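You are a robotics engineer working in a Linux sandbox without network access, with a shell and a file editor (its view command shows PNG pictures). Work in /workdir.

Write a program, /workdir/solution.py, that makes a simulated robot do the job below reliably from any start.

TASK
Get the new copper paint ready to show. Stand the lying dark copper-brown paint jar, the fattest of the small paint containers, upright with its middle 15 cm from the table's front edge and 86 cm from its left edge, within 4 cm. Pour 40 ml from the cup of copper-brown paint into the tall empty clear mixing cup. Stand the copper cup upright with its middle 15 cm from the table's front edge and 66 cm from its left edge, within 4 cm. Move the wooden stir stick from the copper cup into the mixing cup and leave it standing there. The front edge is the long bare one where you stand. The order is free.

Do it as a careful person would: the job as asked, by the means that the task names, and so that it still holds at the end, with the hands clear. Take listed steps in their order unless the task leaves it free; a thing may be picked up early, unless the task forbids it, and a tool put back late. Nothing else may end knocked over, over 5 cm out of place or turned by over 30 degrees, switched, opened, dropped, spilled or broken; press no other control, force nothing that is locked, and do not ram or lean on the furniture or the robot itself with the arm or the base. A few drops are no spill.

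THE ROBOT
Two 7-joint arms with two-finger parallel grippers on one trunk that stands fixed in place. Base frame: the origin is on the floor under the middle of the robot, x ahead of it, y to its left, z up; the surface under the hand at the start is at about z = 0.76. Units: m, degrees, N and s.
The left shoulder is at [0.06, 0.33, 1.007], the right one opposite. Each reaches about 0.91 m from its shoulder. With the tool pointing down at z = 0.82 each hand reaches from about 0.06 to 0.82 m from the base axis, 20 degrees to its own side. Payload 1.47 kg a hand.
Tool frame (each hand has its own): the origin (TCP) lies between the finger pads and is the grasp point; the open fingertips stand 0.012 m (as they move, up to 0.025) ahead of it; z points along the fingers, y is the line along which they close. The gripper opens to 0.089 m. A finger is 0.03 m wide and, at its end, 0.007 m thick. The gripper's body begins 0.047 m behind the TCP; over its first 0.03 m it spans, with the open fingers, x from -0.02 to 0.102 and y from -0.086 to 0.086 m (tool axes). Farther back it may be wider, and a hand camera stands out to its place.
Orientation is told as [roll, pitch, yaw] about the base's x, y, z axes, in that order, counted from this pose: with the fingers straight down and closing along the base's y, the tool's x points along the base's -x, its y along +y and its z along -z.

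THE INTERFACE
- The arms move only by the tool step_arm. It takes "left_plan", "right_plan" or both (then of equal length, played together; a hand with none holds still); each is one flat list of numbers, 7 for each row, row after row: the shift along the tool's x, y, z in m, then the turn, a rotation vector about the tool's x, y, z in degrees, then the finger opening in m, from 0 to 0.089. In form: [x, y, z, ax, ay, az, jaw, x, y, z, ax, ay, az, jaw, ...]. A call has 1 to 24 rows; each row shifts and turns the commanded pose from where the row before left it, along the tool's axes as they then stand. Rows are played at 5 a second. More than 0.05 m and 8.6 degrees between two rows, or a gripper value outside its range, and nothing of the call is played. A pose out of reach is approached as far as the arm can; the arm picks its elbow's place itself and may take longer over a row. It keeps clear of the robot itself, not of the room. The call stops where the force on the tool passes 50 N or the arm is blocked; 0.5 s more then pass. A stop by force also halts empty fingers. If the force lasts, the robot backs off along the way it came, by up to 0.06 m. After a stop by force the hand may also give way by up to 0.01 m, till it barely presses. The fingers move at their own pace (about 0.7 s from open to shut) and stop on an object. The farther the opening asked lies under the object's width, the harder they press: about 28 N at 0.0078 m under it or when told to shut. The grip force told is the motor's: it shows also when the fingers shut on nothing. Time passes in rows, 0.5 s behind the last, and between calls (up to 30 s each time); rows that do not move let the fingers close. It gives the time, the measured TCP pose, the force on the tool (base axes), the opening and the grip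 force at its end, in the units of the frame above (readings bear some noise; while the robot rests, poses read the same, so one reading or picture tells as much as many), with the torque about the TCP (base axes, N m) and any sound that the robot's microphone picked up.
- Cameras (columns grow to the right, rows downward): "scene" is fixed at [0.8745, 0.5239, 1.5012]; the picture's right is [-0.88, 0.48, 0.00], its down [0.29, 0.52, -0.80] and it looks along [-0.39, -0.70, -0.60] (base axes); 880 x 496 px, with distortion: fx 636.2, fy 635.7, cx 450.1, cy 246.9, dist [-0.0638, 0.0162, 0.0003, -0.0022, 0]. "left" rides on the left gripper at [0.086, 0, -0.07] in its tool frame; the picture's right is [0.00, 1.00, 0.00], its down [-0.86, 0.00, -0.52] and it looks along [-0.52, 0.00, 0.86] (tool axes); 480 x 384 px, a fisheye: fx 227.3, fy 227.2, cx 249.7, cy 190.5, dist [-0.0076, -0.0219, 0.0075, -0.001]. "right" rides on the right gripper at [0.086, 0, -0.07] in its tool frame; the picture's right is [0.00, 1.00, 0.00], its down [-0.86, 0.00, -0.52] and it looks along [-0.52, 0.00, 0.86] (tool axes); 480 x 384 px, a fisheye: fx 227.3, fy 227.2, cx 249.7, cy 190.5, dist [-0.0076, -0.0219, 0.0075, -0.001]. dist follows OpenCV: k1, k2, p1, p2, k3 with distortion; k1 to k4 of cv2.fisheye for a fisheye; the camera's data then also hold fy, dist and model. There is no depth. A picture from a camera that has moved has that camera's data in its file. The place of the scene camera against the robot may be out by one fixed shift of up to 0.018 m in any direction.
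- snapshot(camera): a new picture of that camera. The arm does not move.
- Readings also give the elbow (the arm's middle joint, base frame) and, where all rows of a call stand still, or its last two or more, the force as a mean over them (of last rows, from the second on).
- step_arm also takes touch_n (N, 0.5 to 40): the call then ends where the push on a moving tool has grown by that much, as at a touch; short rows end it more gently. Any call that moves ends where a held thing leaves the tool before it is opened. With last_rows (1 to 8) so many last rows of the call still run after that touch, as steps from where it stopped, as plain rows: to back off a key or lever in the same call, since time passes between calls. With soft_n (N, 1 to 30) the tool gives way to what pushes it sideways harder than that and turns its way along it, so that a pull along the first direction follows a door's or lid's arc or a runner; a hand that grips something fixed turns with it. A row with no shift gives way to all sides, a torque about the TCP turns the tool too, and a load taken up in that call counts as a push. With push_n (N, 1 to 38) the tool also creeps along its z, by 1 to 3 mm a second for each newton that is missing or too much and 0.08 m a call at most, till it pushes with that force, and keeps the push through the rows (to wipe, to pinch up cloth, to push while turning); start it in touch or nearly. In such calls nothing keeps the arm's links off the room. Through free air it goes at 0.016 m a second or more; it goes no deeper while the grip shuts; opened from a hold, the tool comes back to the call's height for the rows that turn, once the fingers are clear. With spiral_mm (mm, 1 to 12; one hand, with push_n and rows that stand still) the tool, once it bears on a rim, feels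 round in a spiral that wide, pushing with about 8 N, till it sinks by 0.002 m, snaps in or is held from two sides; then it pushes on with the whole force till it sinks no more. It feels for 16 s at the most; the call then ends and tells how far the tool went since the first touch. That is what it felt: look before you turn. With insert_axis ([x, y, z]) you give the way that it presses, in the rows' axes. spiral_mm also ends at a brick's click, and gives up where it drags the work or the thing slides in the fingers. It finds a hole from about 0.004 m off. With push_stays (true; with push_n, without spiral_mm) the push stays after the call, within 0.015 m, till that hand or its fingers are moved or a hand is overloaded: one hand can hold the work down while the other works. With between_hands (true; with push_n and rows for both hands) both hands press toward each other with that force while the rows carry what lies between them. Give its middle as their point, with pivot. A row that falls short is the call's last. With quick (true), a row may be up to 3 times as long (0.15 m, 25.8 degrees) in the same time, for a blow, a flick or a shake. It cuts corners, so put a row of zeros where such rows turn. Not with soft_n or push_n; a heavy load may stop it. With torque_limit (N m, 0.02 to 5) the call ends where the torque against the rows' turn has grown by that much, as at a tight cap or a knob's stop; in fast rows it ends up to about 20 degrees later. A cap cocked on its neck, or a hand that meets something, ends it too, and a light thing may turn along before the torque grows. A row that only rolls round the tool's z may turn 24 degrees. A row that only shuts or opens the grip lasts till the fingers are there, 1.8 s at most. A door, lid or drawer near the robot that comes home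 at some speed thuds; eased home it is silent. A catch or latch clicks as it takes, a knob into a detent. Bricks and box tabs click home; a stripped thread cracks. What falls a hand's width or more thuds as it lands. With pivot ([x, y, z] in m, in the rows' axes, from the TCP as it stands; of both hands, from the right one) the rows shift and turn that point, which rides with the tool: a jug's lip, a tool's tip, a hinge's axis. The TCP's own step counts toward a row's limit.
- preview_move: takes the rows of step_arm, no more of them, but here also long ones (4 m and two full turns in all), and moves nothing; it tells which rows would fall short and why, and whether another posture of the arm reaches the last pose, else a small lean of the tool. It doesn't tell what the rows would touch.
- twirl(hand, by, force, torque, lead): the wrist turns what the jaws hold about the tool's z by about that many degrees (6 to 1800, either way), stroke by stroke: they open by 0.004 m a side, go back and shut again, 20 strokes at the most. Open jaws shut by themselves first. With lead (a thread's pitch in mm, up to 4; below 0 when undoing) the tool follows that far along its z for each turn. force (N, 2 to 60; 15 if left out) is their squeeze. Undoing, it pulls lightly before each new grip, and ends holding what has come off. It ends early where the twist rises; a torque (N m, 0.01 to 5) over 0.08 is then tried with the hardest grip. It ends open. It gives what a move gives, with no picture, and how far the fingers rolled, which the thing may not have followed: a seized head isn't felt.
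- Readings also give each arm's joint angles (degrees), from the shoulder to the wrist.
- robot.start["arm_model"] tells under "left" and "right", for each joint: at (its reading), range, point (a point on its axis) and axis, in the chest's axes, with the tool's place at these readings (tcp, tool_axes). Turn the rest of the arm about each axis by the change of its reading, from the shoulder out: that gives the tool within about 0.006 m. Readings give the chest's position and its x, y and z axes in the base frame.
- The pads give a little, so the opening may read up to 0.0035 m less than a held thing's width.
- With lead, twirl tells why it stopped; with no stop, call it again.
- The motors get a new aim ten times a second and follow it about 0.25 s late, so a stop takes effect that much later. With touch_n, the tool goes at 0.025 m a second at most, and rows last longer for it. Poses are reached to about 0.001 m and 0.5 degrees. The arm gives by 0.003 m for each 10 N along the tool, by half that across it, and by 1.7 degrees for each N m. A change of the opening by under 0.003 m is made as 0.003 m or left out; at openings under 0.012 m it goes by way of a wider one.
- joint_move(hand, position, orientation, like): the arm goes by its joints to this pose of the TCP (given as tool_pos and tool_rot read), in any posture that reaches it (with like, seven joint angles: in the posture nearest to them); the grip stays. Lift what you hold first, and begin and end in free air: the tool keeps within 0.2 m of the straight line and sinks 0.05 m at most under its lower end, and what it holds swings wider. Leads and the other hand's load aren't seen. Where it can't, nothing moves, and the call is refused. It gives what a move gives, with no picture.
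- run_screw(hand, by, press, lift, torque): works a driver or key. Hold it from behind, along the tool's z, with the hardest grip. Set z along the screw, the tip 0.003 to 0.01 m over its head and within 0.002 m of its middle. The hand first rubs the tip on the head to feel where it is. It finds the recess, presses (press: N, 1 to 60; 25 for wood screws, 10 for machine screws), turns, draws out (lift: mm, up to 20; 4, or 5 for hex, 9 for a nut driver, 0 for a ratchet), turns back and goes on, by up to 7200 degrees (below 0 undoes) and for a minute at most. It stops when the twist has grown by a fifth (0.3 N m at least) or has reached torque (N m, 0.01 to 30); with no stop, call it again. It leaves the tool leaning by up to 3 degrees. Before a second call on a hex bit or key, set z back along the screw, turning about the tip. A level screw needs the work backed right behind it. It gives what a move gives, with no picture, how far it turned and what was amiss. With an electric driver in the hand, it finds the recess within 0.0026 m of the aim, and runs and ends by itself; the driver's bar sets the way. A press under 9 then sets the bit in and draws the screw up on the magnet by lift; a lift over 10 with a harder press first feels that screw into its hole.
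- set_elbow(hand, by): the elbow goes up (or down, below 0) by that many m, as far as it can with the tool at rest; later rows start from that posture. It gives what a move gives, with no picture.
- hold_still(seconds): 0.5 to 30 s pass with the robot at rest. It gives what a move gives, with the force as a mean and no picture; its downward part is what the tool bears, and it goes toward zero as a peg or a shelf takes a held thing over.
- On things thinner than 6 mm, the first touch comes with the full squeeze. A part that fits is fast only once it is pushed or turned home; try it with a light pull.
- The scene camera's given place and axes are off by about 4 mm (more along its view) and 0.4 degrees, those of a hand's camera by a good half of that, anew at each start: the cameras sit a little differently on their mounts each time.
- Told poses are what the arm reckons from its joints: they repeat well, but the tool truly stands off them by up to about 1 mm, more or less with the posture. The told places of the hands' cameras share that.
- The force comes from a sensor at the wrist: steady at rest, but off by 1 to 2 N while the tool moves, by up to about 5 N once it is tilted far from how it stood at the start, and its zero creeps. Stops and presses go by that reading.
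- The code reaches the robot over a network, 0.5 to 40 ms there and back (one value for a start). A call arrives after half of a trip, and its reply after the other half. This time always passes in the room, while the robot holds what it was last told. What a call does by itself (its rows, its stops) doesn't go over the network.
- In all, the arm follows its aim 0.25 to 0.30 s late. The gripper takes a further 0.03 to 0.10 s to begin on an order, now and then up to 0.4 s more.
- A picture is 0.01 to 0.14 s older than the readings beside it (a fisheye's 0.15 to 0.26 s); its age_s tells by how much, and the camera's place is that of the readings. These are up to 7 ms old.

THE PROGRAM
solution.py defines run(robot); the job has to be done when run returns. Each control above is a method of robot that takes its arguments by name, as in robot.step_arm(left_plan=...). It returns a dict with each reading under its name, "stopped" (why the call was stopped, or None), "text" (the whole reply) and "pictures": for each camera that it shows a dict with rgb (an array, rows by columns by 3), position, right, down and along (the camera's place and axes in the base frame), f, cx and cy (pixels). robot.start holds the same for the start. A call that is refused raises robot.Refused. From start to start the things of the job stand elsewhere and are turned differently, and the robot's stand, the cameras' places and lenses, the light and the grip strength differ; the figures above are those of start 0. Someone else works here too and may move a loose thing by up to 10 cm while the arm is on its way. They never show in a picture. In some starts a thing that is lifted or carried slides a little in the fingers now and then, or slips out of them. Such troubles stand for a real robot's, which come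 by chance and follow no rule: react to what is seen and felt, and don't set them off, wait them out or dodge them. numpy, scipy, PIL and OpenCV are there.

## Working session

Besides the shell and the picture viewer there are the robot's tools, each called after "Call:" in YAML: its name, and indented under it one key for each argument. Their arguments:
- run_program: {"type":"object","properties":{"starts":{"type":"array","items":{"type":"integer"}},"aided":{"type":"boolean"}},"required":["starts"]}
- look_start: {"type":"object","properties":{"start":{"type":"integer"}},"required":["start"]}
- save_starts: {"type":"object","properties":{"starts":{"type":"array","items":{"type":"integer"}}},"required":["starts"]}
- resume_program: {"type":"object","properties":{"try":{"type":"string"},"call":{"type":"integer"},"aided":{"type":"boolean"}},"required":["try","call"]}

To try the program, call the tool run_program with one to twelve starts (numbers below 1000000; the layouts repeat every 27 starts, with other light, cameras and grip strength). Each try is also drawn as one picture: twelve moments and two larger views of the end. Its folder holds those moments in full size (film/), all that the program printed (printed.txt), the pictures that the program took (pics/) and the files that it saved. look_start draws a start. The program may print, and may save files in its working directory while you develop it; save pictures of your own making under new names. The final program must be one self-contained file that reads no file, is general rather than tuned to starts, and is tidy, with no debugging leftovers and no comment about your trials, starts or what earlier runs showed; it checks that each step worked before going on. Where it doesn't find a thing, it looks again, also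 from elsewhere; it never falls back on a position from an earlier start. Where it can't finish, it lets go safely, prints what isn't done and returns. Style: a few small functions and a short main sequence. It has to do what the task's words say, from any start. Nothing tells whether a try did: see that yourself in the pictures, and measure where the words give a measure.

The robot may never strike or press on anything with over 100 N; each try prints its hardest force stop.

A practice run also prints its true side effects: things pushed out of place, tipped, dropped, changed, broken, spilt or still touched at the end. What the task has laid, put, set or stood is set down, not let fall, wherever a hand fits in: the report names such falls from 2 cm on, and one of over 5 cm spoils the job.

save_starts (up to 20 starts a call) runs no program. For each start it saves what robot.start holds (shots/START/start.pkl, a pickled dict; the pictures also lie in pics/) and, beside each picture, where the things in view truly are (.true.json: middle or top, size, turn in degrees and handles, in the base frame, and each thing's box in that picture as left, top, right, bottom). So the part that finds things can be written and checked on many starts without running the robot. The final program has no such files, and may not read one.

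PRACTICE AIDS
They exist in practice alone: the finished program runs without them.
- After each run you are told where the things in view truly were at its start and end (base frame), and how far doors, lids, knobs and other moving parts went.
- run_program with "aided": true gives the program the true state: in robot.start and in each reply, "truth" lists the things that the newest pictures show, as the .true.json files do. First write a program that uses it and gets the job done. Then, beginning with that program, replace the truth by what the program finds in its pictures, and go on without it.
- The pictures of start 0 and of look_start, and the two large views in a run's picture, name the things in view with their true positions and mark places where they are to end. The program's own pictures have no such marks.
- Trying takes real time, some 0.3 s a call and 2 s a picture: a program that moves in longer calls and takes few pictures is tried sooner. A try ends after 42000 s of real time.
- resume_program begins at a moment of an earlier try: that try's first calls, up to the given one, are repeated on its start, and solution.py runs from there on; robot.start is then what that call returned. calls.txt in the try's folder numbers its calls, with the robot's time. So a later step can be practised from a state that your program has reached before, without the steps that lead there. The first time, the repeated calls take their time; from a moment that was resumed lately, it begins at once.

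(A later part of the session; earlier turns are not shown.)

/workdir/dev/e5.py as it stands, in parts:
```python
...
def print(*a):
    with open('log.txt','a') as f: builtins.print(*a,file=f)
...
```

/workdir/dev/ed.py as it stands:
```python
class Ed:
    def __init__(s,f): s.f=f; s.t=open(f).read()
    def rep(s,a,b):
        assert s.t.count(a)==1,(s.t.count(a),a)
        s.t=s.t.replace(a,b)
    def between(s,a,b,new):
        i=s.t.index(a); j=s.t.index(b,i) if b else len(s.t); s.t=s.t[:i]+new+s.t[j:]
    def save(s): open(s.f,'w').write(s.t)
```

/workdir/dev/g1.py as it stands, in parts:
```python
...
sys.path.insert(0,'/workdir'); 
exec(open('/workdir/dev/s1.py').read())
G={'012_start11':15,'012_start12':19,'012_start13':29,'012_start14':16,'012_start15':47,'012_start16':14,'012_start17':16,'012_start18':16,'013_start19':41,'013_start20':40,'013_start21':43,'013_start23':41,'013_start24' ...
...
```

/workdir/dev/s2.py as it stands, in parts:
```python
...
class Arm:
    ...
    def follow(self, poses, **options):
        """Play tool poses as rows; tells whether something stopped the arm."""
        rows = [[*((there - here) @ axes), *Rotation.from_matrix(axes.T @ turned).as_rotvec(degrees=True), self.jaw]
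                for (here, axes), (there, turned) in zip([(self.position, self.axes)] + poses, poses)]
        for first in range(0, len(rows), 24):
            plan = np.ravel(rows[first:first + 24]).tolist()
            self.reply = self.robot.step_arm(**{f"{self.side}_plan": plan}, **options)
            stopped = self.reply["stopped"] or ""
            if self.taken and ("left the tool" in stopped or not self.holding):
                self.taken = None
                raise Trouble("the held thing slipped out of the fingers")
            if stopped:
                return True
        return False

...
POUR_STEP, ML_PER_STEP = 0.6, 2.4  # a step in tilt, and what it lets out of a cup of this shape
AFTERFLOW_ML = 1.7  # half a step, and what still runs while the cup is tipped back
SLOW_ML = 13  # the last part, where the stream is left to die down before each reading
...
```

Call:
run_program:
  starts: [126,127,128,131,132,133]
  aided: true

```text
start 126: the program crashed; ended at 273 s after 181 calls; force stops 0; side effects: cup pour broken; spilled 34 ml or g; cup pour was pushed out of place; stick copper is still touched; cup pour is still touched; something was spilt; picture: runs/038_start126/film.png
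truly, at the start (base frame, m): copper paint jar middle [0.792, -0.192, 0.787], turned -88.0 degrees; bare table front top [0.317, -0.2, 0.76], turned -90.0 degrees; copper paint cup middle [0.669, 0.055, 0.806], turned -90.0 degrees; empty mixing cup middle [0.523, -0.065, 0.806], turned -7.0 degrees; copper stir stick middle [0.666, 0.074, 0.831], turned -169.0 degrees; cup pour top [0.523, -0.065, 0.766], turned -7.0 degrees; teal stir stick middle [0.673, -0.026, 0.831], turned 176.0 degrees
truly, at the end (base frame, m): copper paint jar middle [0.792, -0.192, 0.787], turned -88.0 degrees; bare table front top [0.317, -0.2, 0.76], turned -90.0 degrees; copper paint cup middle [0.39, 0.165, 0.804], turned -130.0 degrees; empty mixing cup middle [0.591, -0.704, 0.873], turned -9.0 degrees; copper stir stick middle [0.584, -0.725, 0.902], turned 149.0 degrees; cup pour top [0.587, -0.702, 0.833], turned -9.0 degrees; kitchen scale middle [0.575, -0.7, 0.771], turned -90.0 degrees; spinner plate middle [0.615, -0.96, 0.819], turned to -0.0 degrees (shut 0.0, open 360.0); paint spinner middle [0.615, -0.96, 0.815], turned -90.0 degrees; measuring jug middle [0.697, -0.465, 0.822], turned 133.0 degrees; white stir stick middle [0.673, -0.447, 0.825], turned -103.0 degrees; small riser cup middle [0.57, 0.35, 0.788], turned -90.0 degrees; blank canvas middle [0.655, 0.435, 0.819], turned -90.0 degrees; clean stir stick middle [0.949, -0.669, 0.839], turned -42.0 degrees; clean stir stick middle [0.956, -0.627, 0.839], turned -159.0 degrees; medium pump middle [0.948, -0.8, 0.977], slid to -0.0 (shut 0.0, open 0.018)
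truly, parts that move: kitchen scale tare button slides from 0 (shut) to 2 (open) mm: -0 at the start, -0 to -0 on the way, -0 at the end; teal bottle lid turns from 0 (shut) to 150 (open) degrees: 0 at the start, 0 to 0 on the way, 0 at the end; spinner plate turns from 0 (shut) to 360 (open) degrees: -0 at the start, -0 to -0 on the way, -0 at the end; spinner switch turns from -12 (shut) to 12 (open) degrees: -12 at the start, -12 to -12 on the way, -12 at the end; medium pump slides from 0 (shut) to 18 (open) mm: -0 at the start, -0 to -0 on the way, -0 at the end
level 39.1 tilt 40.0
Traceback (most recent call last):
  File "solution.py", line 847, in run
    weigh('b')
    ~~~~~^^^^^
  File "solution.py", line 839, in weigh
    a.move(mid,R,0.025); a.move(q+LIFT,R,0.025); a.touch_down(q,R); a.release(OPEN)
                                                 ~~~~~~~~~~~~^^^^^
  File "solution.py", line 417, in touch_down
    self.move(position + UP * 0.025, axes, 0.02, touch_n=8)
    ~~~~~~~~~^^^^^^^^^^^^^^^^^^^^^^^^^^^^^^^^^^^^^^^^^^^^^^
  File "solution.py", line 383, in move
    self.arrive(self.line(position, axes, step), **options)
    ~~~~~~~~~~~^^^^^^^^^^^^^^^^^^^^^^^^^^^^^^^^^^^^^^^^^^^^
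  File "solution.py", line 377, in arrive
    if self.follow(poses, **options):
       ~~~~~~~~~~~^^^^^^^^^^^^^^^^^^
  File "solution.py", line 799, in follow
    try: return f0(s,poses,**kw)
                ~~^^^^^^^^^^^^^^
  File "solution.py", line 363, in follow
    raise Trouble("the held thing slipped out of the fingers")
<run_path>.Trouble: the held thing slipped out of the fingers

start 127: the program ran to its end; ended at 286 s after 190 calls; force stops 0; side effects: spilled 35 ml or g; cup pour was pushed out of place; something was spilt; picture: runs/038_start127/film.png
truly, at the start (base frame, m): copper paint jar middle [0.792, -0.142, 0.787], turned -88.0 degrees; bare table front top [0.317, -0.15, 0.76], turned -90.0 degrees; copper paint cup middle [0.669, 0.105, 0.806], turned -90.0 degrees; empty mixing cup middle [0.548, 0.009, 0.806], turned -59.0 degrees; copper stir stick middle [0.666, 0.124, 0.831], turned -169.0 degrees; cup pour top [0.548, 0.009, 0.766], turned -59.0 degrees; berry stir stick middle [0.673, -0.169, 0.831], turned -171.0 degrees; violet stir stick middle [0.683, -0.076, 0.831], turned 161.0 degrees; violet paint cup middle [0.676, -0.094, 0.806], turned -90.0 degrees; berry paint cup middle [0.676, -0.189, 0.806], turned -90.0 degrees; teal stir stick middle [0.673, 0.024, 0.831], turned 176.0 degrees; gold stir stick middle [0.681, -0.261, 0.831], turned -173.0 degrees; teal paint cup middle [0.671, 0.004, 0.806], turned -90.0 degrees; gold paint cup middle [0.683, -0.28, 0.806], turned -90.0 degrees
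truly, at the end (base frame, m): copper paint jar middle [0.792, -0.142, 0.787], turned -88.0 degrees; bare table front top [0.317, -0.15, 0.76], turned -90.0 degrees; copper paint cup middle [0.386, 0.217, 0.804], turned -130.0 degrees; empty mixing cup middle [0.582, -0.65, 0.824], turned -58.0 degrees; copper stir stick middle [0.566, -0.659, 0.848], turned 118.0 degrees; cup pour top [0.582, -0.65, 0.784], turned -58.0 degrees; kitchen scale tare button middle [0.489, -0.705, 0.781], slid to -0.0 (shut 0.0, open 0.002); kitchen scale middle [0.575, -0.65, 0.771], turned -90.0 degrees; spinner switch middle [0.458, -0.91, 0.784], turned to -12.0 degrees (shut -12.0, open 12.0); small riser cup middle [0.57, 0.4, 0.788], turned -90.0 degrees; spinner plate middle [0.615, -0.91, 0.819], turned to -0.0 degrees (shut 0.0, open 360.0); paint spinner middle [0.615, -0.91, 0.815], turned -90.0 degrees; blank canvas middle [0.655, 0.485, 0.819], turned -90.0 degrees; white stir stick middle [0.673, -0.397, 0.825], turned -103.0 degrees; measuring jug middle [0.697, -0.415, 0.822], turned 133.0 degrees; drip tray middle [0.655, 0.485, 0.773], turned -90.0 degrees
truly, parts that move: kitchen scale tare button slides from 0 (shut) to 2 (open) mm: -0 at the start, -0 to -0 on the way, -0 at the end; teal bottle lid turns from 0 (shut) to 150 (open) degrees: 0 at the start, 0 to 0 on the way, 0 at the end; spinner plate turns from 0 (shut) to 360 (open) degrees: -0 at the start, -0 to -0 on the way, -0 at the end; spinner switch turns from -12 (shut) to 12 (open) degrees: -12 at the start, -12 to -12 on the way, -12 at the end; medium pump slides from 0 (shut) to 18 (open) mm: -0 at the start, -0 to -0 on the way, -0 at the end
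level 41.2 tilt 40.5

start 128: the program ran to its end; ended at 291 s after 190 calls; force stops 0; side effects: spilled 36 ml or g; cup pour was pushed out of place; something was spilt; picture: runs/038_start128/film.png
truly, at the start (base frame, m): copper paint jar middle [0.792, -0.242, 0.787], turned -88.0 degrees; bare table front top [0.317, -0.25, 0.76], turned -90.0 degrees; copper paint cup middle [0.669, 0.005, 0.806], turned -90.0 degrees; empty mixing cup middle [0.545, -0.08, 0.806], turned -14.0 degrees; copper stir stick middle [0.666, 0.024, 0.831], turned -169.0 degrees; cup pour top [0.545, -0.08, 0.766], turned -14.0 degrees; small riser cup middle [0.57, 0.3, 0.788], turned -90.0 degrees; teal stir stick middle [0.673, -0.076, 0.831], turned 176.0 degrees
truly, at the end (base frame, m): copper paint jar middle [0.792, -0.242, 0.787], turned -88.0 degrees; bare table front top [0.317, -0.25, 0.76], turned -90.0 degrees; copper paint cup middle [0.395, 0.122, 0.804], turned -131.0 degrees; empty mixing cup middle [0.599, -0.748, 0.824], turned -11.0 degrees; copper stir stick middle [0.594, -0.766, 0.848], turned 164.0 degrees; cup pour top [0.599, -0.748, 0.784], turned -11.0 degrees; kitchen scale tare button middle [0.489, -0.805, 0.781], slid to -0.0 (shut 0.0, open 0.002); kitchen scale middle [0.575, -0.75, 0.771], turned -90.0 degrees; spinner switch middle [0.458, -1.01, 0.784], turned to -12.0 degrees (shut -12.0, open 12.0); spinner plate middle [0.615, -1.01, 0.819], turned to -0.0 degrees (shut 0.0, open 360.0); paint spinner middle [0.615, -1.01, 0.815], turned -90.0 degrees; white stir stick middle [0.673, -0.497, 0.825], turned -103.0 degrees; measuring jug middle [0.697, -0.515, 0.822], turned 133.0 degrees; drip tray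 middle [0.655, 0.385, 0.773], turned -90.0 degrees; small riser cup middle [0.74, 0.3, 0.788], turned -90.0 degrees
truly, parts that move: kitchen scale tare button slides from 0 (shut) to 2 (open) mm: -0 at the start, -0 to -0 on the way, -0 at the end; teal bottle lid turns from 0 (shut) to 150 (open) degrees: 0 at the start, 0 to 0 on the way, 0 at the end; spinner plate turns from 0 (shut) to 360 (open) degrees: -0 at the start, -0 to -0 on the way, -0 at the end; spinner switch turns from -12 (shut) to 12 (open) degrees: -12 at the start, -12 to -12 on the way, -12 at the end; medium pump slides from 0 (shut) to 18 (open) mm: -0 at the start, -0 to -0 on the way, -0 at the end
level 40.8 tilt 39.9

start 131: the program ran to its end; ended at 282 s after 173 calls; force stops 0; side effects: spilled 34 ml or g; cup pour was pushed out of place; something was spilt; picture: runs/038_start131/film.png
truly, at the start (base frame, m): copper paint jar middle [0.792, -0.192, 0.787], turned -88.0 degrees; bare table front top [0.317, -0.2, 0.76], turned -90.0 degrees; copper paint cup middle [0.669, 0.055, 0.806], turned -90.0 degrees; empty mixing cup middle [0.534, -0.043, 0.806], turned -16.0 degrees; copper stir stick middle [0.666, 0.074, 0.831], turned -169.0 degrees; cup pour top [0.534, -0.043, 0.766], turned -16.0 degrees; kitchen scale tare button middle [0.489, -0.755, 0.781], slid to -0.0 (shut 0.0, open 0.002)
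truly, at the end (base frame, m): copper paint jar middle [0.792, -0.192, 0.787], turned -88.0 degrees; bare table front top [0.317, -0.2, 0.76], turned -90.0 degrees; copper paint cup middle [0.389, 0.166, 0.804], turned -128.0 degrees; empty mixing cup middle [0.594, -0.7, 0.824], turned -15.0 degrees; copper stir stick middle [0.58, -0.72, 0.853], turned 138.0 degrees; cup pour top [0.594, -0.7, 0.784], turned -15.0 degrees; kitchen scale tare button middle [0.489, -0.755, 0.781], slid to -0.0 (shut 0.0, open 0.002); kitchen scale middle [0.575, -0.7, 0.771], turned -90.0 degrees; spinner switch middle [0.458, -0.96, 0.784], turned to -12.0 degrees (shut -12.0, open 12.0); spinner plate middle [0.615, -0.96, 0.819], turned to -0.0 degrees (shut 0.0, open 360.0); paint spinner middle [0.615, -0.96, 0.815], turned -90.0 degrees; white stir stick middle [0.673, -0.447, 0.825], turned -103.0 degrees; measuring jug middle [0.697, -0.465, 0.822], turned 133.0 degrees; drip tray middle [0.655, 0.435, 0.773], turned -90.0 degrees; small riser cup middle [0.74, 0.35, 0.788], turned -90.0 degrees
truly, parts that move: kitchen scale tare button slides from 0 (shut) to 2 (open) mm: -0 at the start, -0 to -0 on the way, -0 at the end; teal bottle lid turns from 0 (shut) to 150 (open) degrees: 0 at the start, 0 to 0 on the way, 0 at the end; spinner plate turns from 0 (shut) to 360 (open) degrees: -0 at the start, -0 to -0 on the way, -0 at the end; spinner switch turns from -12 (shut) to 12 (open) degrees: -12 at the start, -12 to -12 on the way, -12 at the end; medium pump slides from 0 (shut) to 18 (open) mm: -0 at the start, -0 to -0 on the way, -0 at the end
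level 40.1 tilt 39.9

start 132: the program ran to its end; ended at 279 s after 179 calls; force stops 0; side effects: spilled 34 ml or g; cup pour was pushed out of place; something was spilt; picture: runs/038_start132/film.png
truly, at the start (base frame, m): copper paint jar middle [0.792, -0.242, 0.787], turned -88.0 degrees; bare table front top [0.317, -0.25, 0.76], turned -90.0 degrees; copper paint cup middle [0.669, 0.005, 0.806], turned -90.0 degrees; empty mixing cup middle [0.503, -0.118, 0.806], turned -106.0 degrees; copper stir stick middle [0.666, 0.024, 0.831], turned -169.0 degrees; cup pour top [0.503, -0.118, 0.766], turned -106.0 degrees
truly, at the end (base frame, m): copper paint jar middle [0.792, -0.242, 0.787], turned -88.0 degrees; bare table front top [0.317, -0.25, 0.76], turned -90.0 degrees; copper paint cup middle [0.393, 0.118, 0.804], turned -130.0 degrees; empty mixing cup middle [0.597, -0.751, 0.824], turned -110.0 degrees; copper stir stick middle [0.58, -0.758, 0.849], turned 113.0 degrees; cup pour top [0.597, -0.751, 0.784], turned -110.0 degrees; kitchen scale tare button middle [0.489, -0.805, 0.781], slid to -0.0 (shut 0.0, open 0.002); kitchen scale middle [0.575, -0.75, 0.771], turned -90.0 degrees; spinner switch middle [0.458, -1.01, 0.784], turned to -12.0 degrees (shut -12.0, open 12.0); spinner plate middle [0.615, -1.01, 0.819], turned to -0.0 degrees (shut 0.0, open 360.0); small riser cup middle [0.57, 0.3, 0.788], turned -90.0 degrees; paint spinner middle [0.615, -1.01, 0.815], turned -90.0 degrees; blank canvas middle [0.655, 0.385, 0.819], turned -90.0 degrees; white stir stick middle [0.673, -0.497, 0.825], turned -103.0 degrees; measuring jug middle [0.697, -0.515, 0.822], turned 133.0 degrees; drip tray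 middle [0.655, 0.385, 0.773], turned -90.0 degrees
truly, parts that move: kitchen scale tare button slides from 0 (shut) to 2 (open) mm: -0 at the start, -0 to -0 on the way, -0 at the end; teal bottle lid turns from 0 (shut) to 150 (open) degrees: 0 at the start, 0 to 0 on the way, 0 at the end; spinner plate turns from 0 (shut) to 360 (open) degrees: -0 at the start, -0 to -0 on the way, -0 at the end; spinner switch turns from -12 (shut) to 12 (open) degrees: -12 at the start, -12 to -12 on the way, -12 at the end; medium pump slides from 0 (shut) to 18 (open) mm: -0 at the start, -0 to -0 on the way, -0 at the end
level 40.3 tilt 39.7

start 133: the program ran to its end; ended at 286 s after 182 calls; force stops 0; side effects: spilled 34 ml or g; cup pour was pushed out of place; something was spilt; picture: runs/038_start133/film.png
truly, at the start (base frame, m): copper paint jar middle [0.792, -0.242, 0.787], turned -88.0 degrees; bare table front top [0.317, -0.25, 0.76], turned -90.0 degrees; copper paint cup middle [0.669, 0.005, 0.806], turned -90.0 degrees; empty mixing cup middle [0.551, -0.118, 0.806], turned -7.0 degrees; copper stir stick middle [0.666, 0.024, 0.831], turned -169.0 degrees; cup pour top [0.551, -0.118, 0.766], turned -7.0 degrees; kitchen scale tare button middle [0.489, -0.805, 0.781], slid to -0.0 (shut 0.0, open 0.002); small riser cup middle [0.57, 0.3, 0.788], turned -90.0 degrees; kitchen scale middle [0.575, -0.75, 0.771], turned -90.0 degrees
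truly, at the end (base frame, m): copper paint jar middle [0.792, -0.242, 0.787], turned -88.0 degrees; bare table front top [0.317, -0.25, 0.76], turned -90.0 degrees; copper paint cup middle [0.391, 0.116, 0.804], turned -128.0 degrees; empty mixing cup middle [0.593, -0.754, 0.824], turned -7.0 degrees; copper stir stick middle [0.582, -0.777, 0.853], turned 146.0 degrees; cup pour top [0.593, -0.754, 0.784], turned -7.0 degrees; kitchen scale tare button middle [0.489, -0.805, 0.781], slid to -0.0 (shut 0.0, open 0.002); kitchen scale middle [0.575, -0.75, 0.771], turned -90.0 degrees; spinner switch middle [0.458, -1.01, 0.784], turned to -12.0 degrees (shut -12.0, open 12.0); spinner plate middle [0.615, -1.01, 0.819], turned to -0.0 degrees (shut 0.0, open 360.0); paint spinner middle [0.615, -1.01, 0.815], turned -90.0 degrees; white stir stick middle [0.673, -0.497, 0.825], turned -103.0 degrees; measuring jug middle [0.697, -0.515, 0.822], turned 133.0 degrees; drip tray middle [0.655, 0.385, 0.773], turned -90.0 degrees; small riser cup middle [0.74, 0.3, 0.788], turned -90.0 degrees
truly, parts that move: kitchen scale tare button slides from 0 (shut) to 2 (open) mm: -0 at the start, -0 to -0 on the way, -0 at the end; teal bottle lid turns from 0 (shut) to 150 (open) degrees: 0 at the start, 0 to 0 on the way, 0 at the end; spinner plate turns from 0 (shut) to 360 (open) degrees: -0 at the start, -0 to -0 on the way, -0 at the end; spinner switch turns from -12 (shut) to 12 (open) degrees: -12 at the start, -12 to -12 on the way, -12 at the end; medium pump slides from 0 (shut) to 18 (open) mm: -0 at the start, -0 to -0 on the way, -0 at the end
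level 40.5 tilt 40.3
```

```bash
cd /workdir && cp dev/good_033.py solution.py && for d in runs/038_*; do echo -n "$d: "; grep "SEE paint_ml" $d/log.txt | awk '$3>0{printf "%.1f ",$3}'; echo; done; python3 - <<'EOF'
import glob,cv2,numpy as np
fs=sorted(glob.glob('runs/038_*/scale_*.png'))
T=[]
for f in fs:
    t=cv2.resize(cv2.imread(f),(200,120)); cv2.putText(t,f[5:].replace('start','').replace('/scale','').replace('.png',''),(3,13),0,0.45,(0,255,255),1); T.append(t)
while len(T)%6: T.append(T[0]*0)
cv2.imwrite('/tmp/scales.png',np.vstack([np.hstack(T[i:i+6]) for i in range(0,len(T),6)]))
EOF
```

```text
runs/038_start126: 8.3 13.2 17.4 19.5 22.2 24.5 27.3 32.8 37.6 38.2 39.1 
runs/038_start127: 9.9 14.9 18.7 20.4 23.0 25.1 28.3 32.4 37.8 40.5 41.2 
runs/038_start128: 9.4 17.6 20.1 23.2 26.9 28.3 28.7 34.2 37.0 39.9 40.8 
runs/038_start131: 16.6 22.0 24.7 28.9 33.6 36.1 39.9 40.1 
runs/038_start132: 11.2 15.1 19.3 21.0 24.1 26.9 28.9 35.5 39.7 40.3 
runs/038_start133: 11.4 16.4 19.1 22.2 24.9 28.3 34.0 37.0 40.3 40.5 
```

View /tmp/scales.png

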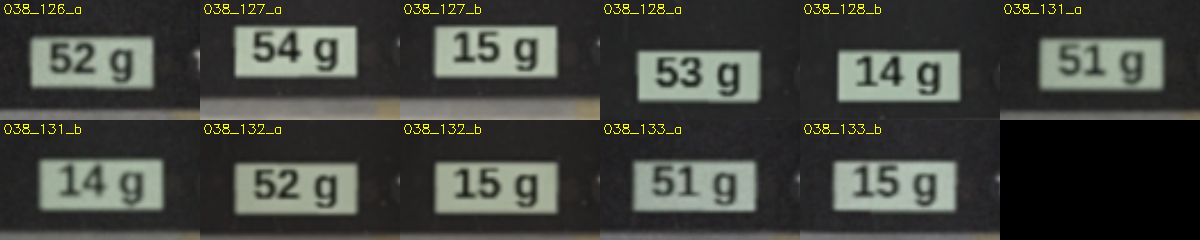

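```bash
cd /workdir && tail -n 26 runs/038_start126/log.txt | sed -E 's/q \[[^]]*\]//' | cut -c1-260; echo; echo "--- 127 for comparison"; tail -n 17 runs/038_start127/log.txt | sed -E 's/q \[[^]]*\]//' | cut -c1-200; echo; for d in runs/038_*; do echo -n "$d left pour forces: "; grep "left tip_cup" $d/log.txt | sed -E 's/.* w ([0-9.]+) ([0-9.]+).*/\1:\2/' | sed -n '1p;10p;$p' | tr '\n' ' '; echo; done
```

```text
t=193.5 right take<run<<module> [ 0.513 -0.064  0.963] err mm [ 0.2  1.4 -0.9]  F [1.  0.9 0.5] w 0.0596 8.2  
t=197.4 right weigh<run<<module> [ 0.5   -0.485  0.981] err mm [-2.3 -0.4  1.2]  F [1.  0.8 0.5] w 0.0591 7.1  
t=200.8 right weigh<run<<module> [ 0.581 -0.703  0.981] err mm [-0.5 -0.1 -1.6]  F [0.7 0.9 0.2] w 0.0591 7.0  
t=206.3 right touch_down<weigh<run [ 0.581 -0.703  0.856] err mm [ 0.1 -1.   0.2]  F [0.8 0.9 0.5] w 0.0591 6.6  
t=209.1 right touch_down<weigh<run [ 0.581 -0.703  0.816] err mm [ 0.1  0.5 13. ]  F [0.8 0.9 0.4] w 0.0591 6.1 stopped in row 12 (right hand): the force on the tool changed by as much as was asked; the commanded pose now lies on the row's line, as far along a
t=210.9 right set_jaw<release<weigh [ 0.581 -0.702  0.829] err mm [-0.5 -0.3  0.8]  F [0.7 0.8 0.8] w 0.0885 0.0  
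t=212.6 right release<weigh<run [ 0.519 -0.692  0.861] err mm [ 0.2 -0.3  0.1]  F [0.8 0.8 0.6] w 0.0885 0.0  
t=213.7 right travel<weigh<run [ 0.519 -0.692  0.961] err mm [-0.7 -1.3 -0.2]  F [0.3 0.5 1. ] w 0.0885 0.1  
t=215.5 right travel<weigh<run [ 0.421 -0.705  0.961] err mm [0.5 0.5 0.3]  F [ 0.1 -0.1  0.4] w 0.0885 0.0  
t=216.2 right travel<weigh<run [ 0.421 -0.705  0.94 ] err mm [ 1.   0.6 -0.2]  F [0.4 0.4 0.7] w 0.0885 0.2  
PIC 39 right
CHG empty mixing cup [0.523, -0.065, 0.806] -> [0.591, -0.705, 0.824] -8.0 0
CHG copper stir stick [0.514, -0.082, 0.83] -> [0.582, -0.721, 0.849] 148.0 31
t=220.5 right travel<take<run [ 0.422 -0.704  0.961] err mm [-1.3 -1.   0.1]  F [0.3 0.1 0.5] w 0.0885 0.0  
t=222.4 right travel<take<run [ 0.51  -0.691  0.961] err mm [0.8 1.2 0.1]  F [1.  1.4 1.1] w 0.0885 0.1  
t=223.5 right travel<take<run [ 0.51  -0.691  0.867] err mm [ 0.2 -0.7 -0.4]  F [0.8 0.7 1. ] w 0.0885 0.2  
t=225.3 right take<run<<module> [ 0.581 -0.703  0.831] err mm [-0.3 -0.2 -0.1]  F [0.4 0.7 0.8] w 0.0885 0.0  
t=226.8 right set_jaw<grasp<take [ 0.58  -0.703  0.831] err mm [-0.1  0.2 -0.1]  F [0.6 0.8 0.8] w 0.0717 0.1  
t=228.3 right set_jaw<grasp<take [ 0.58  -0.703  0.831] err mm [0.  0.  0.6]  F [0.5 0.8 3.3] w 0.0596 7.6  
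t=230.7 right take<run<<module> [ 0.581 -0.703  0.981] err mm [ 0.6 -0.1 -0.4]  F [0.7 0.6 0.2] w 0.0591 6.1  
t=233.4 right run<<module><_run_code [ 0.5   -0.485  0.981] err mm [1.1 0.1 0.3]  F [0.6 0.6 0.3] w 0.0591 6.0  
t=248.5 right run<<module><_run_code [ 0.5   -0.485  0.981] err mm [ 0.2 -0.5 -0.4]  F [0.9 0.8 1.6] w 0.0591 6.7  
t=266.1 right run<<module><_run_code [ 0.5   -0.485  0.981] err mm [-0.5  0.6  0.5]  F [0.5 0.9 0.6] w 0.0591 6.0  
t=266.8 right weigh<run<<module> [ 0.5   -0.485  0.981] err mm [ 0.6 -0.4  0. ]  F [0.8 0.9 0.6] w 0.0591 5.8  
t=269.4 right weigh<run<<module> [ 0.581 -0.703  0.981] err mm [-0.1 -0.2 -0.2]  F [0.7 0.9 0.6] w 0.0591 5.9  
t=273.4 right touch_down<weigh<run [ 0.581 -0.703  0.856] err mm [-1.1 -0.4 31.8]  F [0.5 0.7 0.9] w 0.0588 2.7 stopped in row 6 (right hand): the held thing left the tool; the commanded pose is now the measured one 

--- 127 for comparison
t=224.8 right set_jaw<grasp<take [ 0.576 -0.652  0.831] err mm [ 0.  -0.1 -0.1]  F [ 0.1 -0.5  0.2] w 0.072 0.1  
t=226.6 right set_jaw<grasp<take [ 0.576 -0.652  0.831] err mm [-0.2  0.1  0.6]  F [-0.3 -0.7  2.3] w 0.0605 6.9  
t=228.7 right take<run<<module> [ 0.576 -0.651  0.981] err mm [-0.3  0.2 -0.5]  F [-0.1 -1.1 -0.6] w 0.0601 7.0  
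t=231.5 right run<<module><_run_code [ 0.5   -0.433  0.981] err mm [-0.7 -0.4  0. ]  F [ 0.3 -0.8 -0.3] w 0.0601 6.8  
t=246.5 right run<<module><_run_code [ 0.5   -0.433  0.981] err mm [0.2 0.1 0.1]  F [ 0.  -0.7  0.1] w 0.0605 6.9  
t=264.2 right run<<module><_run_code [ 0.5   -0.433  0.981] err mm [-0.1 -0.2 -0.5]  F [ 0.  -0.8  0. ] w 0.0601 6.6  
t=264.9 right weigh<run<<module> [ 0.5   -0.433  0.981] err mm [ 0.  -0.7  0.5]  F [ 0.3 -0.6  0.1] w 0.0601 6.7  
t=267.5 right weigh<run<<module> [ 0.576 -0.651  0.981] err mm [0.8 0.7 1.1]  F [ 0.3 -0.4  0.1] w 0.0601 6.8  
t=273.1 right touch_down<weigh<run [ 0.576 -0.651  0.856] err mm [-0.7  0.3 -0.4]  F [-0.1 -0.7  0.3] w 0.0601 6.6  
t=275.9 right touch_down<weigh<run [ 0.576 -0.651  0.816] err mm [ 0.3 -0.2 15. ]  F [ 0.  -0.7  0.1] w 0.0601 6.1 stopped in row 11 (right hand): the force on the tool changed by as much as was asked
t=277.6 right set_jaw<release<weigh [ 0.577 -0.652  0.831] err mm [0. 0. 0.]  F [ 0.1 -0.7  0.3] w 0.0888 0.0  
t=279.1 right release<weigh<run [ 0.515 -0.641  0.862] err mm [-0.4  1.1  0.4]  F [ 0.2 -0.9  0.4] w 0.0888 0.0  
t=280.3 right travel<weigh<run [ 0.515 -0.64   0.961] err mm [ 0.3  0.  -0.2]  F [ 0.2 -0.7  0. ] w 0.0888 0.0  
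t=282.1 right travel<weigh<run [ 0.417 -0.653  0.961] err mm [-0.6  0.1  0.4]  F [ 0.2 -1.3  0.3] w 0.0888 0.2  
t=282.8 right travel<weigh<run [ 0.417 -0.653  0.94 ] err mm [ 0.6 -0.7  0.1]  F [-0.2 -0.3  0.2] w 0.0888 0.0  
PIC 40 right
CHG copper stir stick [0.578, -0.669, 0.849] -> [0.566, -0.659, 0.848] 118.0 31

runs/038_start126 left pour forces: 0.0605:8.2 0.0605:8.7 0.0605:7.1 
runs/038_start127 left pour forces: 0.0611:9.7 0.0611:10.7 0.0611:10.0 
runs/038_start128 left pour forces: 0.0616:7.9 0.0616:7.8 0.0611:6.7 
runs/038_start131 left pour forces: 0.0617:9.2 0.0617:9.2 0.0617:8.6 
runs/038_start132 left pour forces: 0.0616:9.5 0.0616:8.9 0.0616:8.6 
runs/038_start133 left pour forces: 0.0612:8.3 0.0612:8.5 0.0612:8.3 
```

View /workdir/runs/038_start126/film.png

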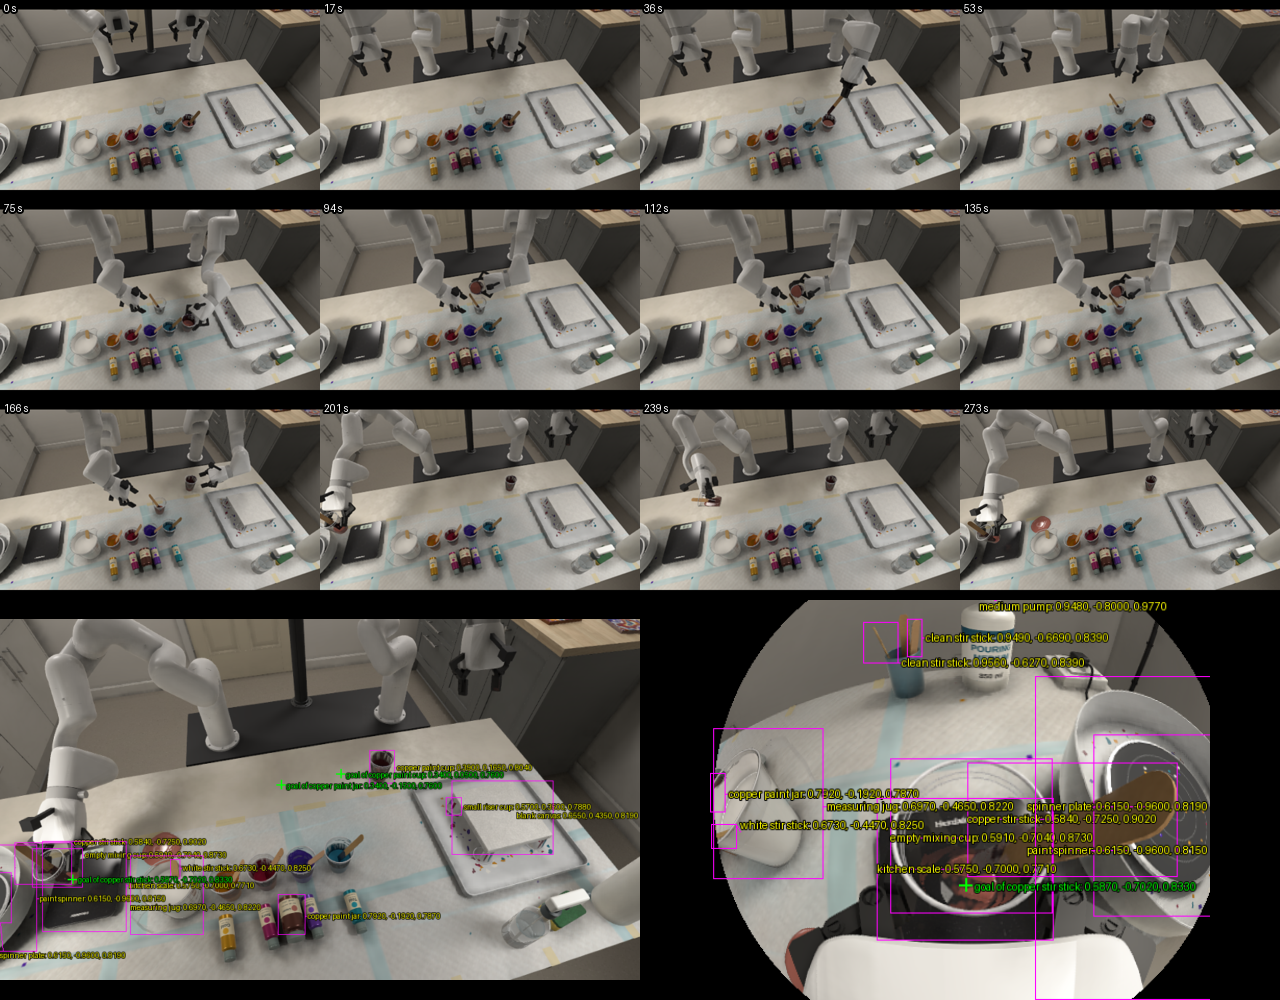

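```bash
cd /workdir && cmp solution.py dev/good_033.py && tail -n 4 runs/038_start126/calls.txt && grep -l "left the tool" runs/*/log.txt && grep -h "left the tool" runs/*/log.txt | sed -E 's/q \[[^]]*\]//' | cut -c1-190; cat > solution.py <<'EOF'
def run(robot):
    r = robot.start
    for _ in range(4):
        cups = [(t['centre'], t.get('tilt')) for t in r.get('truth') or [] if t['name'] == 'empty mixing cup']
        print(r['time'], r.get('right_tool_pos'), r.get('right_grip_width'), r.get('right_finger_force'), cups)
        h = robot.hold_still(seconds=1)
        r = dict(h, truth=robot.snapshot(camera='right').get('truth'))
EOF
```

```text
178 266.1 s step_arm
179 266.8 s step_arm
180 269.4 s step_arm
181 273.4 s step_arm
runs/019_start27/log.txt
runs/020_start27/log.txt
runs/021_start27/log.txt
runs/021_start29/log.txt
runs/021_start31/log.txt
runs/021_start32/log.txt
runs/022_start27/log.txt
runs/023_start27/log.txt
runs/026_start27/log.txt
runs/038_start126/log.txt
t=147.7 left run<<module><_run_code [0.49  0.098 0.791] err mm [0.5 0.7 1.8]  F [0.  0.7 1.1] w 0.0147 0.1 stopped in row 2 (left hand): the held thing left the tool; the commanded pose is n
t=166.8 left run<<module><_run_code [0.499 0.09  0.789] err mm [-0.3 -0.8  1.7]  F [-0.3 -0.5  1.6] w 0.0147 0.0 stopped in row 3 (left hand): the held thing left the tool; the commanded pos
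t=185.8 left run<<module><_run_code [0.504 0.09  0.787] err mm [ 1.2 -1.5  1.1]  F [0.2 0.8 2.1] w 0.0163 1.9 stopped in row 3 (left hand): the held thing left the tool; the commanded pose i
t=74.1 left run<<module><_run_code [0.494 0.091 0.791] err mm [1.2 0.2 1.3]  F [-0.3 -0.1  0.2] w 0.0161 0.1 stopped in row 1 (left hand): the held thing left the tool; the commanded pose is
t=92.2 left run<<module><_run_code [0.494 0.094 0.791] err mm [ 1.3 -1.9  0.5]  F [-0.1  0.3 -0.2] w 0.0177 2.7 stopped in row 2 (left hand): the held thing left the tool; the commanded pose
t=203.4 left run<<module><_run_code [0.512 0.08  0.803] err mm [ -0.1   2.9 -14.6]  F [ 0.5 -0.7  2.7] w 0.0161 0.1 stopped in row 3 (left hand): the held thing left the tool; the commanded 
t=243.0 left run<<module><_run_code [0.515 0.085 0.786] err mm [-0.2 -2.5  1.4]  F [-0.3 -0.1  2. ] w 0.0177 0.0 stopped in row 4 (left hand): the held thing left the tool; the commanded pos
t=281.5 left run<<module><_run_code [0.508 0.086 0.792] err mm [1.7 0.3 1.3]  F [-0.6  0.7  0.9] w 0.0145 0.3 stopped in row 3 (left hand): the held thing left the tool; the commanded pose i
t=299.2 left run<<module><_run_code [0.52  0.08  0.787] err mm [ 0.6 -1.   0.3]  F [0.6 0.4 0.4] w 0.0212 0.1 stopped in row 3 (left hand): the held thing left the tool; the commanded pose i
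t=113.9 left follow<set_jaw<grasp [0.488 0.096 0.791] err mm [ 1.8 -0.1  0. ]  F [-0.2  0.5  0.1] w 0.0147 0.1 stopped in row 1 (left hand): the held thing left the tool; the commanded pose 
t=349.9 left follow<move_stick [0.492 0.095 0.94 ] err mm [  -1.5   -1.4 -127.3]  F [0.1 0.4 0.2] w 0.0152 0.1 stopped in row 2 (left hand): the held thing left the tool; the commanded pose 
t=65.8 left follow<set_jaw<grasp [0.423 0.253 0.789] err mm [0.1 0.  0.2]  F [0.3 0.5 1.3] w 0.0152 0.3 stopped in row 1 (left hand): the held thing left the tool; the commanded pose is now 
t=89.8 left follow<set_jaw<grasp [0.423 0.252 0.789] err mm [ 0.8 -0.4  0. ]  F [-0.5 -0.1  1.3] w 0.0221 0.1 stopped in row 1 (left hand): the held thing left the tool; the commanded pose i
t=86.0 left follow<put_back<back_off [0.454 0.047 0.94 ] err mm [ 20.8 -24.2  10.8]  F [-0.9 -0.1 -1.6] w 0.0149 0.1 stopped in row 10 (left hand): the held thing left the tool; the commande
t=365.8 left follow<travel<move_stick [ 0.58  -0.032  1.048] err mm [-36.1  15.6 -41.2]  F [-2.   0.4 -1.3] w 0.0149 0.1 stopped in row 7 (left hand): the held thing left the tool; the comma
t=353.6 left follow<travel<move_stick [ 0.558 -0.106  1.048] err mm [ -6.3 193.5 -58.4]  F [-0.1 -0.9  0.6] w 0.0151 0.2 stopped in row 5 (left hand): the held thing left the tool; the comma
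t=152.4 left set_jaw<grasp<take_fallen_stick [0.492 0.093 0.791] err mm [ 2.7 -0.3  0.5]  F [ 0.6  0.5 -0.4] w 0.0147 0.4 stopped in row 4 (left hand): the held thing left the tool; the comm
t=183.7 left move_stick [0.496 0.092 0.941] err mm [  -2.7    0.1 -124.8]  F [ 0.   0.2 -0.3] w 0.0152 0.2 stopped in row 2 (left hand): the held thing left the tool; the commanded pose is n
t=98.9 left travel<move_stick [ 0.548 -0.075  1.038] err mm [-36.3 127.6 -62.3]  F [ 0.1  0.2 -0.4] w 0.0147 0.1 stopped in row 6 (left hand): the held thing left the tool; the commanded pos
t=134.7 left travel<move_stick [ 0.553 -0.079  1.05 ] err mm [-11.4  68.1 -41.8]  F [-0.4  0.2 -0.6] w 0.0097 0.1 stopped in row 6 (left hand): the held thing left the tool; the commanded po
t=98.2 left travel<move_stick [ 0.549 -0.074  1.039] err mm [-37.9 130.3 -65.8]  F [ 0.1  0.  -0.1] w 0.0147 0.2 stopped in row 11 (left hand): the held thing left the tool; the commanded po
t=128.5 left move_stick [0.514 0.024 0.942] err mm [ -0.8   2.5 -11. ]  F [-0.1  0.4 -0.2] w 0.0145 0.0 stopped in row 8 (left hand): the held thing left the tool; the commanded pose is now 
t=164.7 left travel<move_stick [ 0.551 -0.073  1.04 ] err mm [-20.1  68.8 -57.8]  F [0.  0.1 0.1] w 0.0147 0.1 stopped in row 11 (left hand): the held thing left the tool; the commanded pose
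t=273.4 right touch_down<weigh<run [ 0.581 -0.703  0.856] err mm [-1.1 -0.4 31.8]  F [0.5 0.7 0.9] w 0.0588 2.7 stopped in row 6 (right hand): the held thing left the tool; the commanded pos
```

Call:
resume_program:
  try: "038_start126"
  call: 180
  aided: true

```text
start 126: the program ran to its end; ended at 275 s after 8 calls; force stops 0; side effects: spilled 34 ml or g; cup pour was pushed out of place; cup pour is still touched; something was spilt; picture: runs/039_start126/film.png
truly, at the start (base frame, m): copper paint jar middle [0.792, -0.192, 0.787], turned -88.0 degrees; bare table front top [0.317, -0.2, 0.76], turned -90.0 degrees; copper paint cup middle [0.669, 0.055, 0.806], turned -90.0 degrees; empty mixing cup middle [0.523, -0.065, 0.806], turned -7.0 degrees; copper stir stick middle [0.666, 0.074, 0.831], turned -169.0 degrees; cup pour top [0.523, -0.065, 0.766], turned -7.0 degrees; teal stir stick middle [0.673, -0.026, 0.831], turned 176.0 degrees
truly, at the end (base frame, m): copper paint jar middle [0.792, -0.192, 0.787], turned -88.0 degrees; bare table front top [0.317, -0.2, 0.76], turned -90.0 degrees; copper paint cup middle [0.39, 0.165, 0.804], turned -130.0 degrees; empty mixing cup middle [0.592, -0.705, 0.975], turned -9.0 degrees; copper stir stick middle [0.582, -0.726, 1.005], turned 148.0 degrees; cup pour top [0.591, -0.704, 0.935], turned -9.0 degrees; kitchen scale middle [0.575, -0.7, 0.771], turned -90.0 degrees; kitchen scale tare button middle [0.489, -0.755, 0.781], slid to -0.0 (shut 0.0, open 0.002); spinner plate middle [0.615, -0.96, 0.819], turned to -0.0 degrees (shut 0.0, open 360.0); white stir stick middle [0.673, -0.447, 0.825], turned -103.0 degrees; measuring jug middle [0.697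, -0.465, 0.822], turned 133.0 degrees; paint spinner middle [0.615, -0.96, 0.815], turned -90.0 degrees; small riser cup middle [0.57, 0.35, 0.788], turned -90.0 degrees; blank canvas middle [0.655, 0.435, 0.819], turned -90.0 degrees; small riser cup middle [0.57, 0.52, 0.788], turned -90.0 degrees; medium pump middle [0.948, -0.8, 0.977], slid to -0.0 (shut 0.0, open 0.018)
truly, parts that move: kitchen scale tare button slides from 0 (shut) to 2 (open) mm: -0 at the start, -0 to -0 on the way, -0 at the end; teal bottle lid turns from 0 (shut) to 150 (open) degrees: 0 at the start, 0 to 0 on the way, 0 at the end; spinner plate turns from 0 (shut) to 360 (open) degrees: -0 at the start, -0 to -0 on the way, -0 at the end; spinner switch turns from -12 (shut) to 12 (open) degrees: -12 at the start, -12 to -12 on the way, -12 at the end; medium pump slides from 0 (shut) to 18 (open) mm: -0 at the start, -0 to -0 on the way, -0 at the end
269.4 [0.5805, -0.7032, 0.9806] 0.0591 6.1 [([0.592, -0.705, 0.976], 2)]
270.9 [0.58, -0.7031, 0.9804] 0.0591 5.6 [([0.592, -0.705, 0.975], 2)]
272.4 [0.58, -0.7032, 0.9803] 0.0591 6.1 [([0.592, -0.705, 0.975], 2)]
273.9 [0.58, -0.7032, 0.9803] 0.0591 6.3 [([0.592, -0.705, 0.975], 2)]
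```

Call:
resume_program:
  try: "038_start126"
  call: 181
  aided: true

```text
start 126: the program ran to its end; ended at 282 s after 8 calls; force stops 0; side effects: cup pour broken; spilled 34 ml or g; cup pour was pushed out of place; cup pour is still touched; something was spilt; picture: runs/040_start126/film.png
truly, at the start (base frame, m): copper paint jar middle [0.792, -0.192, 0.787], turned -88.0 degrees; bare table front top [0.317, -0.2, 0.76], turned -90.0 degrees; copper paint cup middle [0.669, 0.055, 0.806], turned -90.0 degrees; empty mixing cup middle [0.523, -0.065, 0.806], turned -7.0 degrees; copper stir stick middle [0.666, 0.074, 0.831], turned -169.0 degrees; cup pour top [0.523, -0.065, 0.766], turned -7.0 degrees; teal stir stick middle [0.673, -0.026, 0.831], turned 176.0 degrees
truly, at the end (base frame, m): copper paint jar middle [0.792, -0.192, 0.787], turned -88.0 degrees; bare table front top [0.317, -0.2, 0.76], turned -90.0 degrees; copper paint cup middle [0.39, 0.165, 0.804], turned -130.0 degrees; empty mixing cup middle [0.591, -0.704, 0.839], turned -10.0 degrees; copper stir stick middle [0.582, -0.724, 0.867], turned 146.0 degrees; cup pour top [0.589, -0.701, 0.799], turned -10.0 degrees; kitchen scale middle [0.575, -0.7, 0.771], turned -90.0 degrees; kitchen scale tare button middle [0.489, -0.755, 0.781], slid to -0.0 (shut 0.0, open 0.002); spinner plate middle [0.615, -0.96, 0.819], turned to -0.0 degrees (shut 0.0, open 360.0); paint spinner middle [0.615, -0.96, 0.815], turned -90.0 degrees; measuring jug middle [0.697, -0.465, 0.822], turned 133.0 degrees; white stir stick middle [0.673, -0.447, 0.825], turned -103.0 degrees; small riser cup middle [0.57, 0.35, 0.788], turned -90.0 degrees;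 blank canvas middle [0.655, 0.435, 0.819], turned -90.0 degrees; small riser cup middle [0.57, 0.52, 0.788], turned -90.0 degrees; clean stir stick middle [0.949, -0.669, 0.839], turned -42.0 degrees
truly, parts that move: kitchen scale tare button slides from 0 (shut) to 2 (open) mm: -0 at the start, -0 to -0 on the way, -0 at the end; spinner plate turns from 0 (shut) to 360 (open) degrees: -0 at the start, -0 to -0 on the way, -0 at the end; spinner switch turns from -12 (shut) to 12 (open) degrees: -12 at the start, -12 to -12 on the way, -12 at the end
275.7 [0.5793, -0.7029, 0.8553] 0.0585 3.6 [([0.591, -0.704, 0.838], 5)]
277.2 [0.5791, -0.703, 0.8554] 0.0585 3.1 [([0.591, -0.704, 0.839], 5)]
278.7 [0.5791, -0.703, 0.8554] 0.0585 3.6 [([0.591, -0.704, 0.839], 5)]
280.2 [0.5791, -0.703, 0.8554] 0.0585 3.8 [([0.591, -0.704, 0.839], 5)]
```

```bash
cd /workdir && cp dev/good_033.py solution.py
```

```text
(no output)
```

```bash
cd /workdir && cat > /tmp/e3.py <<'EOF'
import sys; sys.path.insert(0,'/workdir/dev')
from ed import Ed
e=Ed('/workdir/dev/s2.py')
e.rep("AFTERFLOW_ML = 1.7 ","AFTERFLOW_ML = 2 ")
e.rep("""            stopped = self.reply["stopped"] or ""
            if self.taken and ("left the tool" in stopped or not self.holding):
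""","""            if self.taken and not self.holding:
""")
e.rep("""            if stopped:
                return True""","""            if self.reply["stopped"]:
                return True""")
e.save()
EOF
python3 /tmp/e3.py && cat dev/s1.py dev/s2.py > solution.py && python3 -c "import solution" && diff dev/good_033.py solution.py; awk 'length>120' solution.py; grep -n "open(\|truth\|dbg\|imwrite\|\.save" solution.py; md5sum solution.py
```

```text
360,361c360
<             stopped = self.reply["stopped"] or ""
<             if self.taken and ("left the tool" in stopped or not self.holding):
---
>             if self.taken and not self.holding:
364c363
<             if stopped:
---
>             if self.reply["stopped"]:
540c539,540
< AFTERFLOW_ML = 3  # half a step, and what still runs while the cup is tipped back
---
> AFTERFLOW_ML = 2  # half a step, and what still runs while the cup is tipped back
> SLOW_ML = 13  # the last part, where the stream is left to die down before each reading
611a612,613
>             if job.poured > POUR_ML - SLOW_ML:
>                 job.robot.hold_still(seconds=3)
2dfe1c685f94a36f27a695257163f94c  solution.py
```

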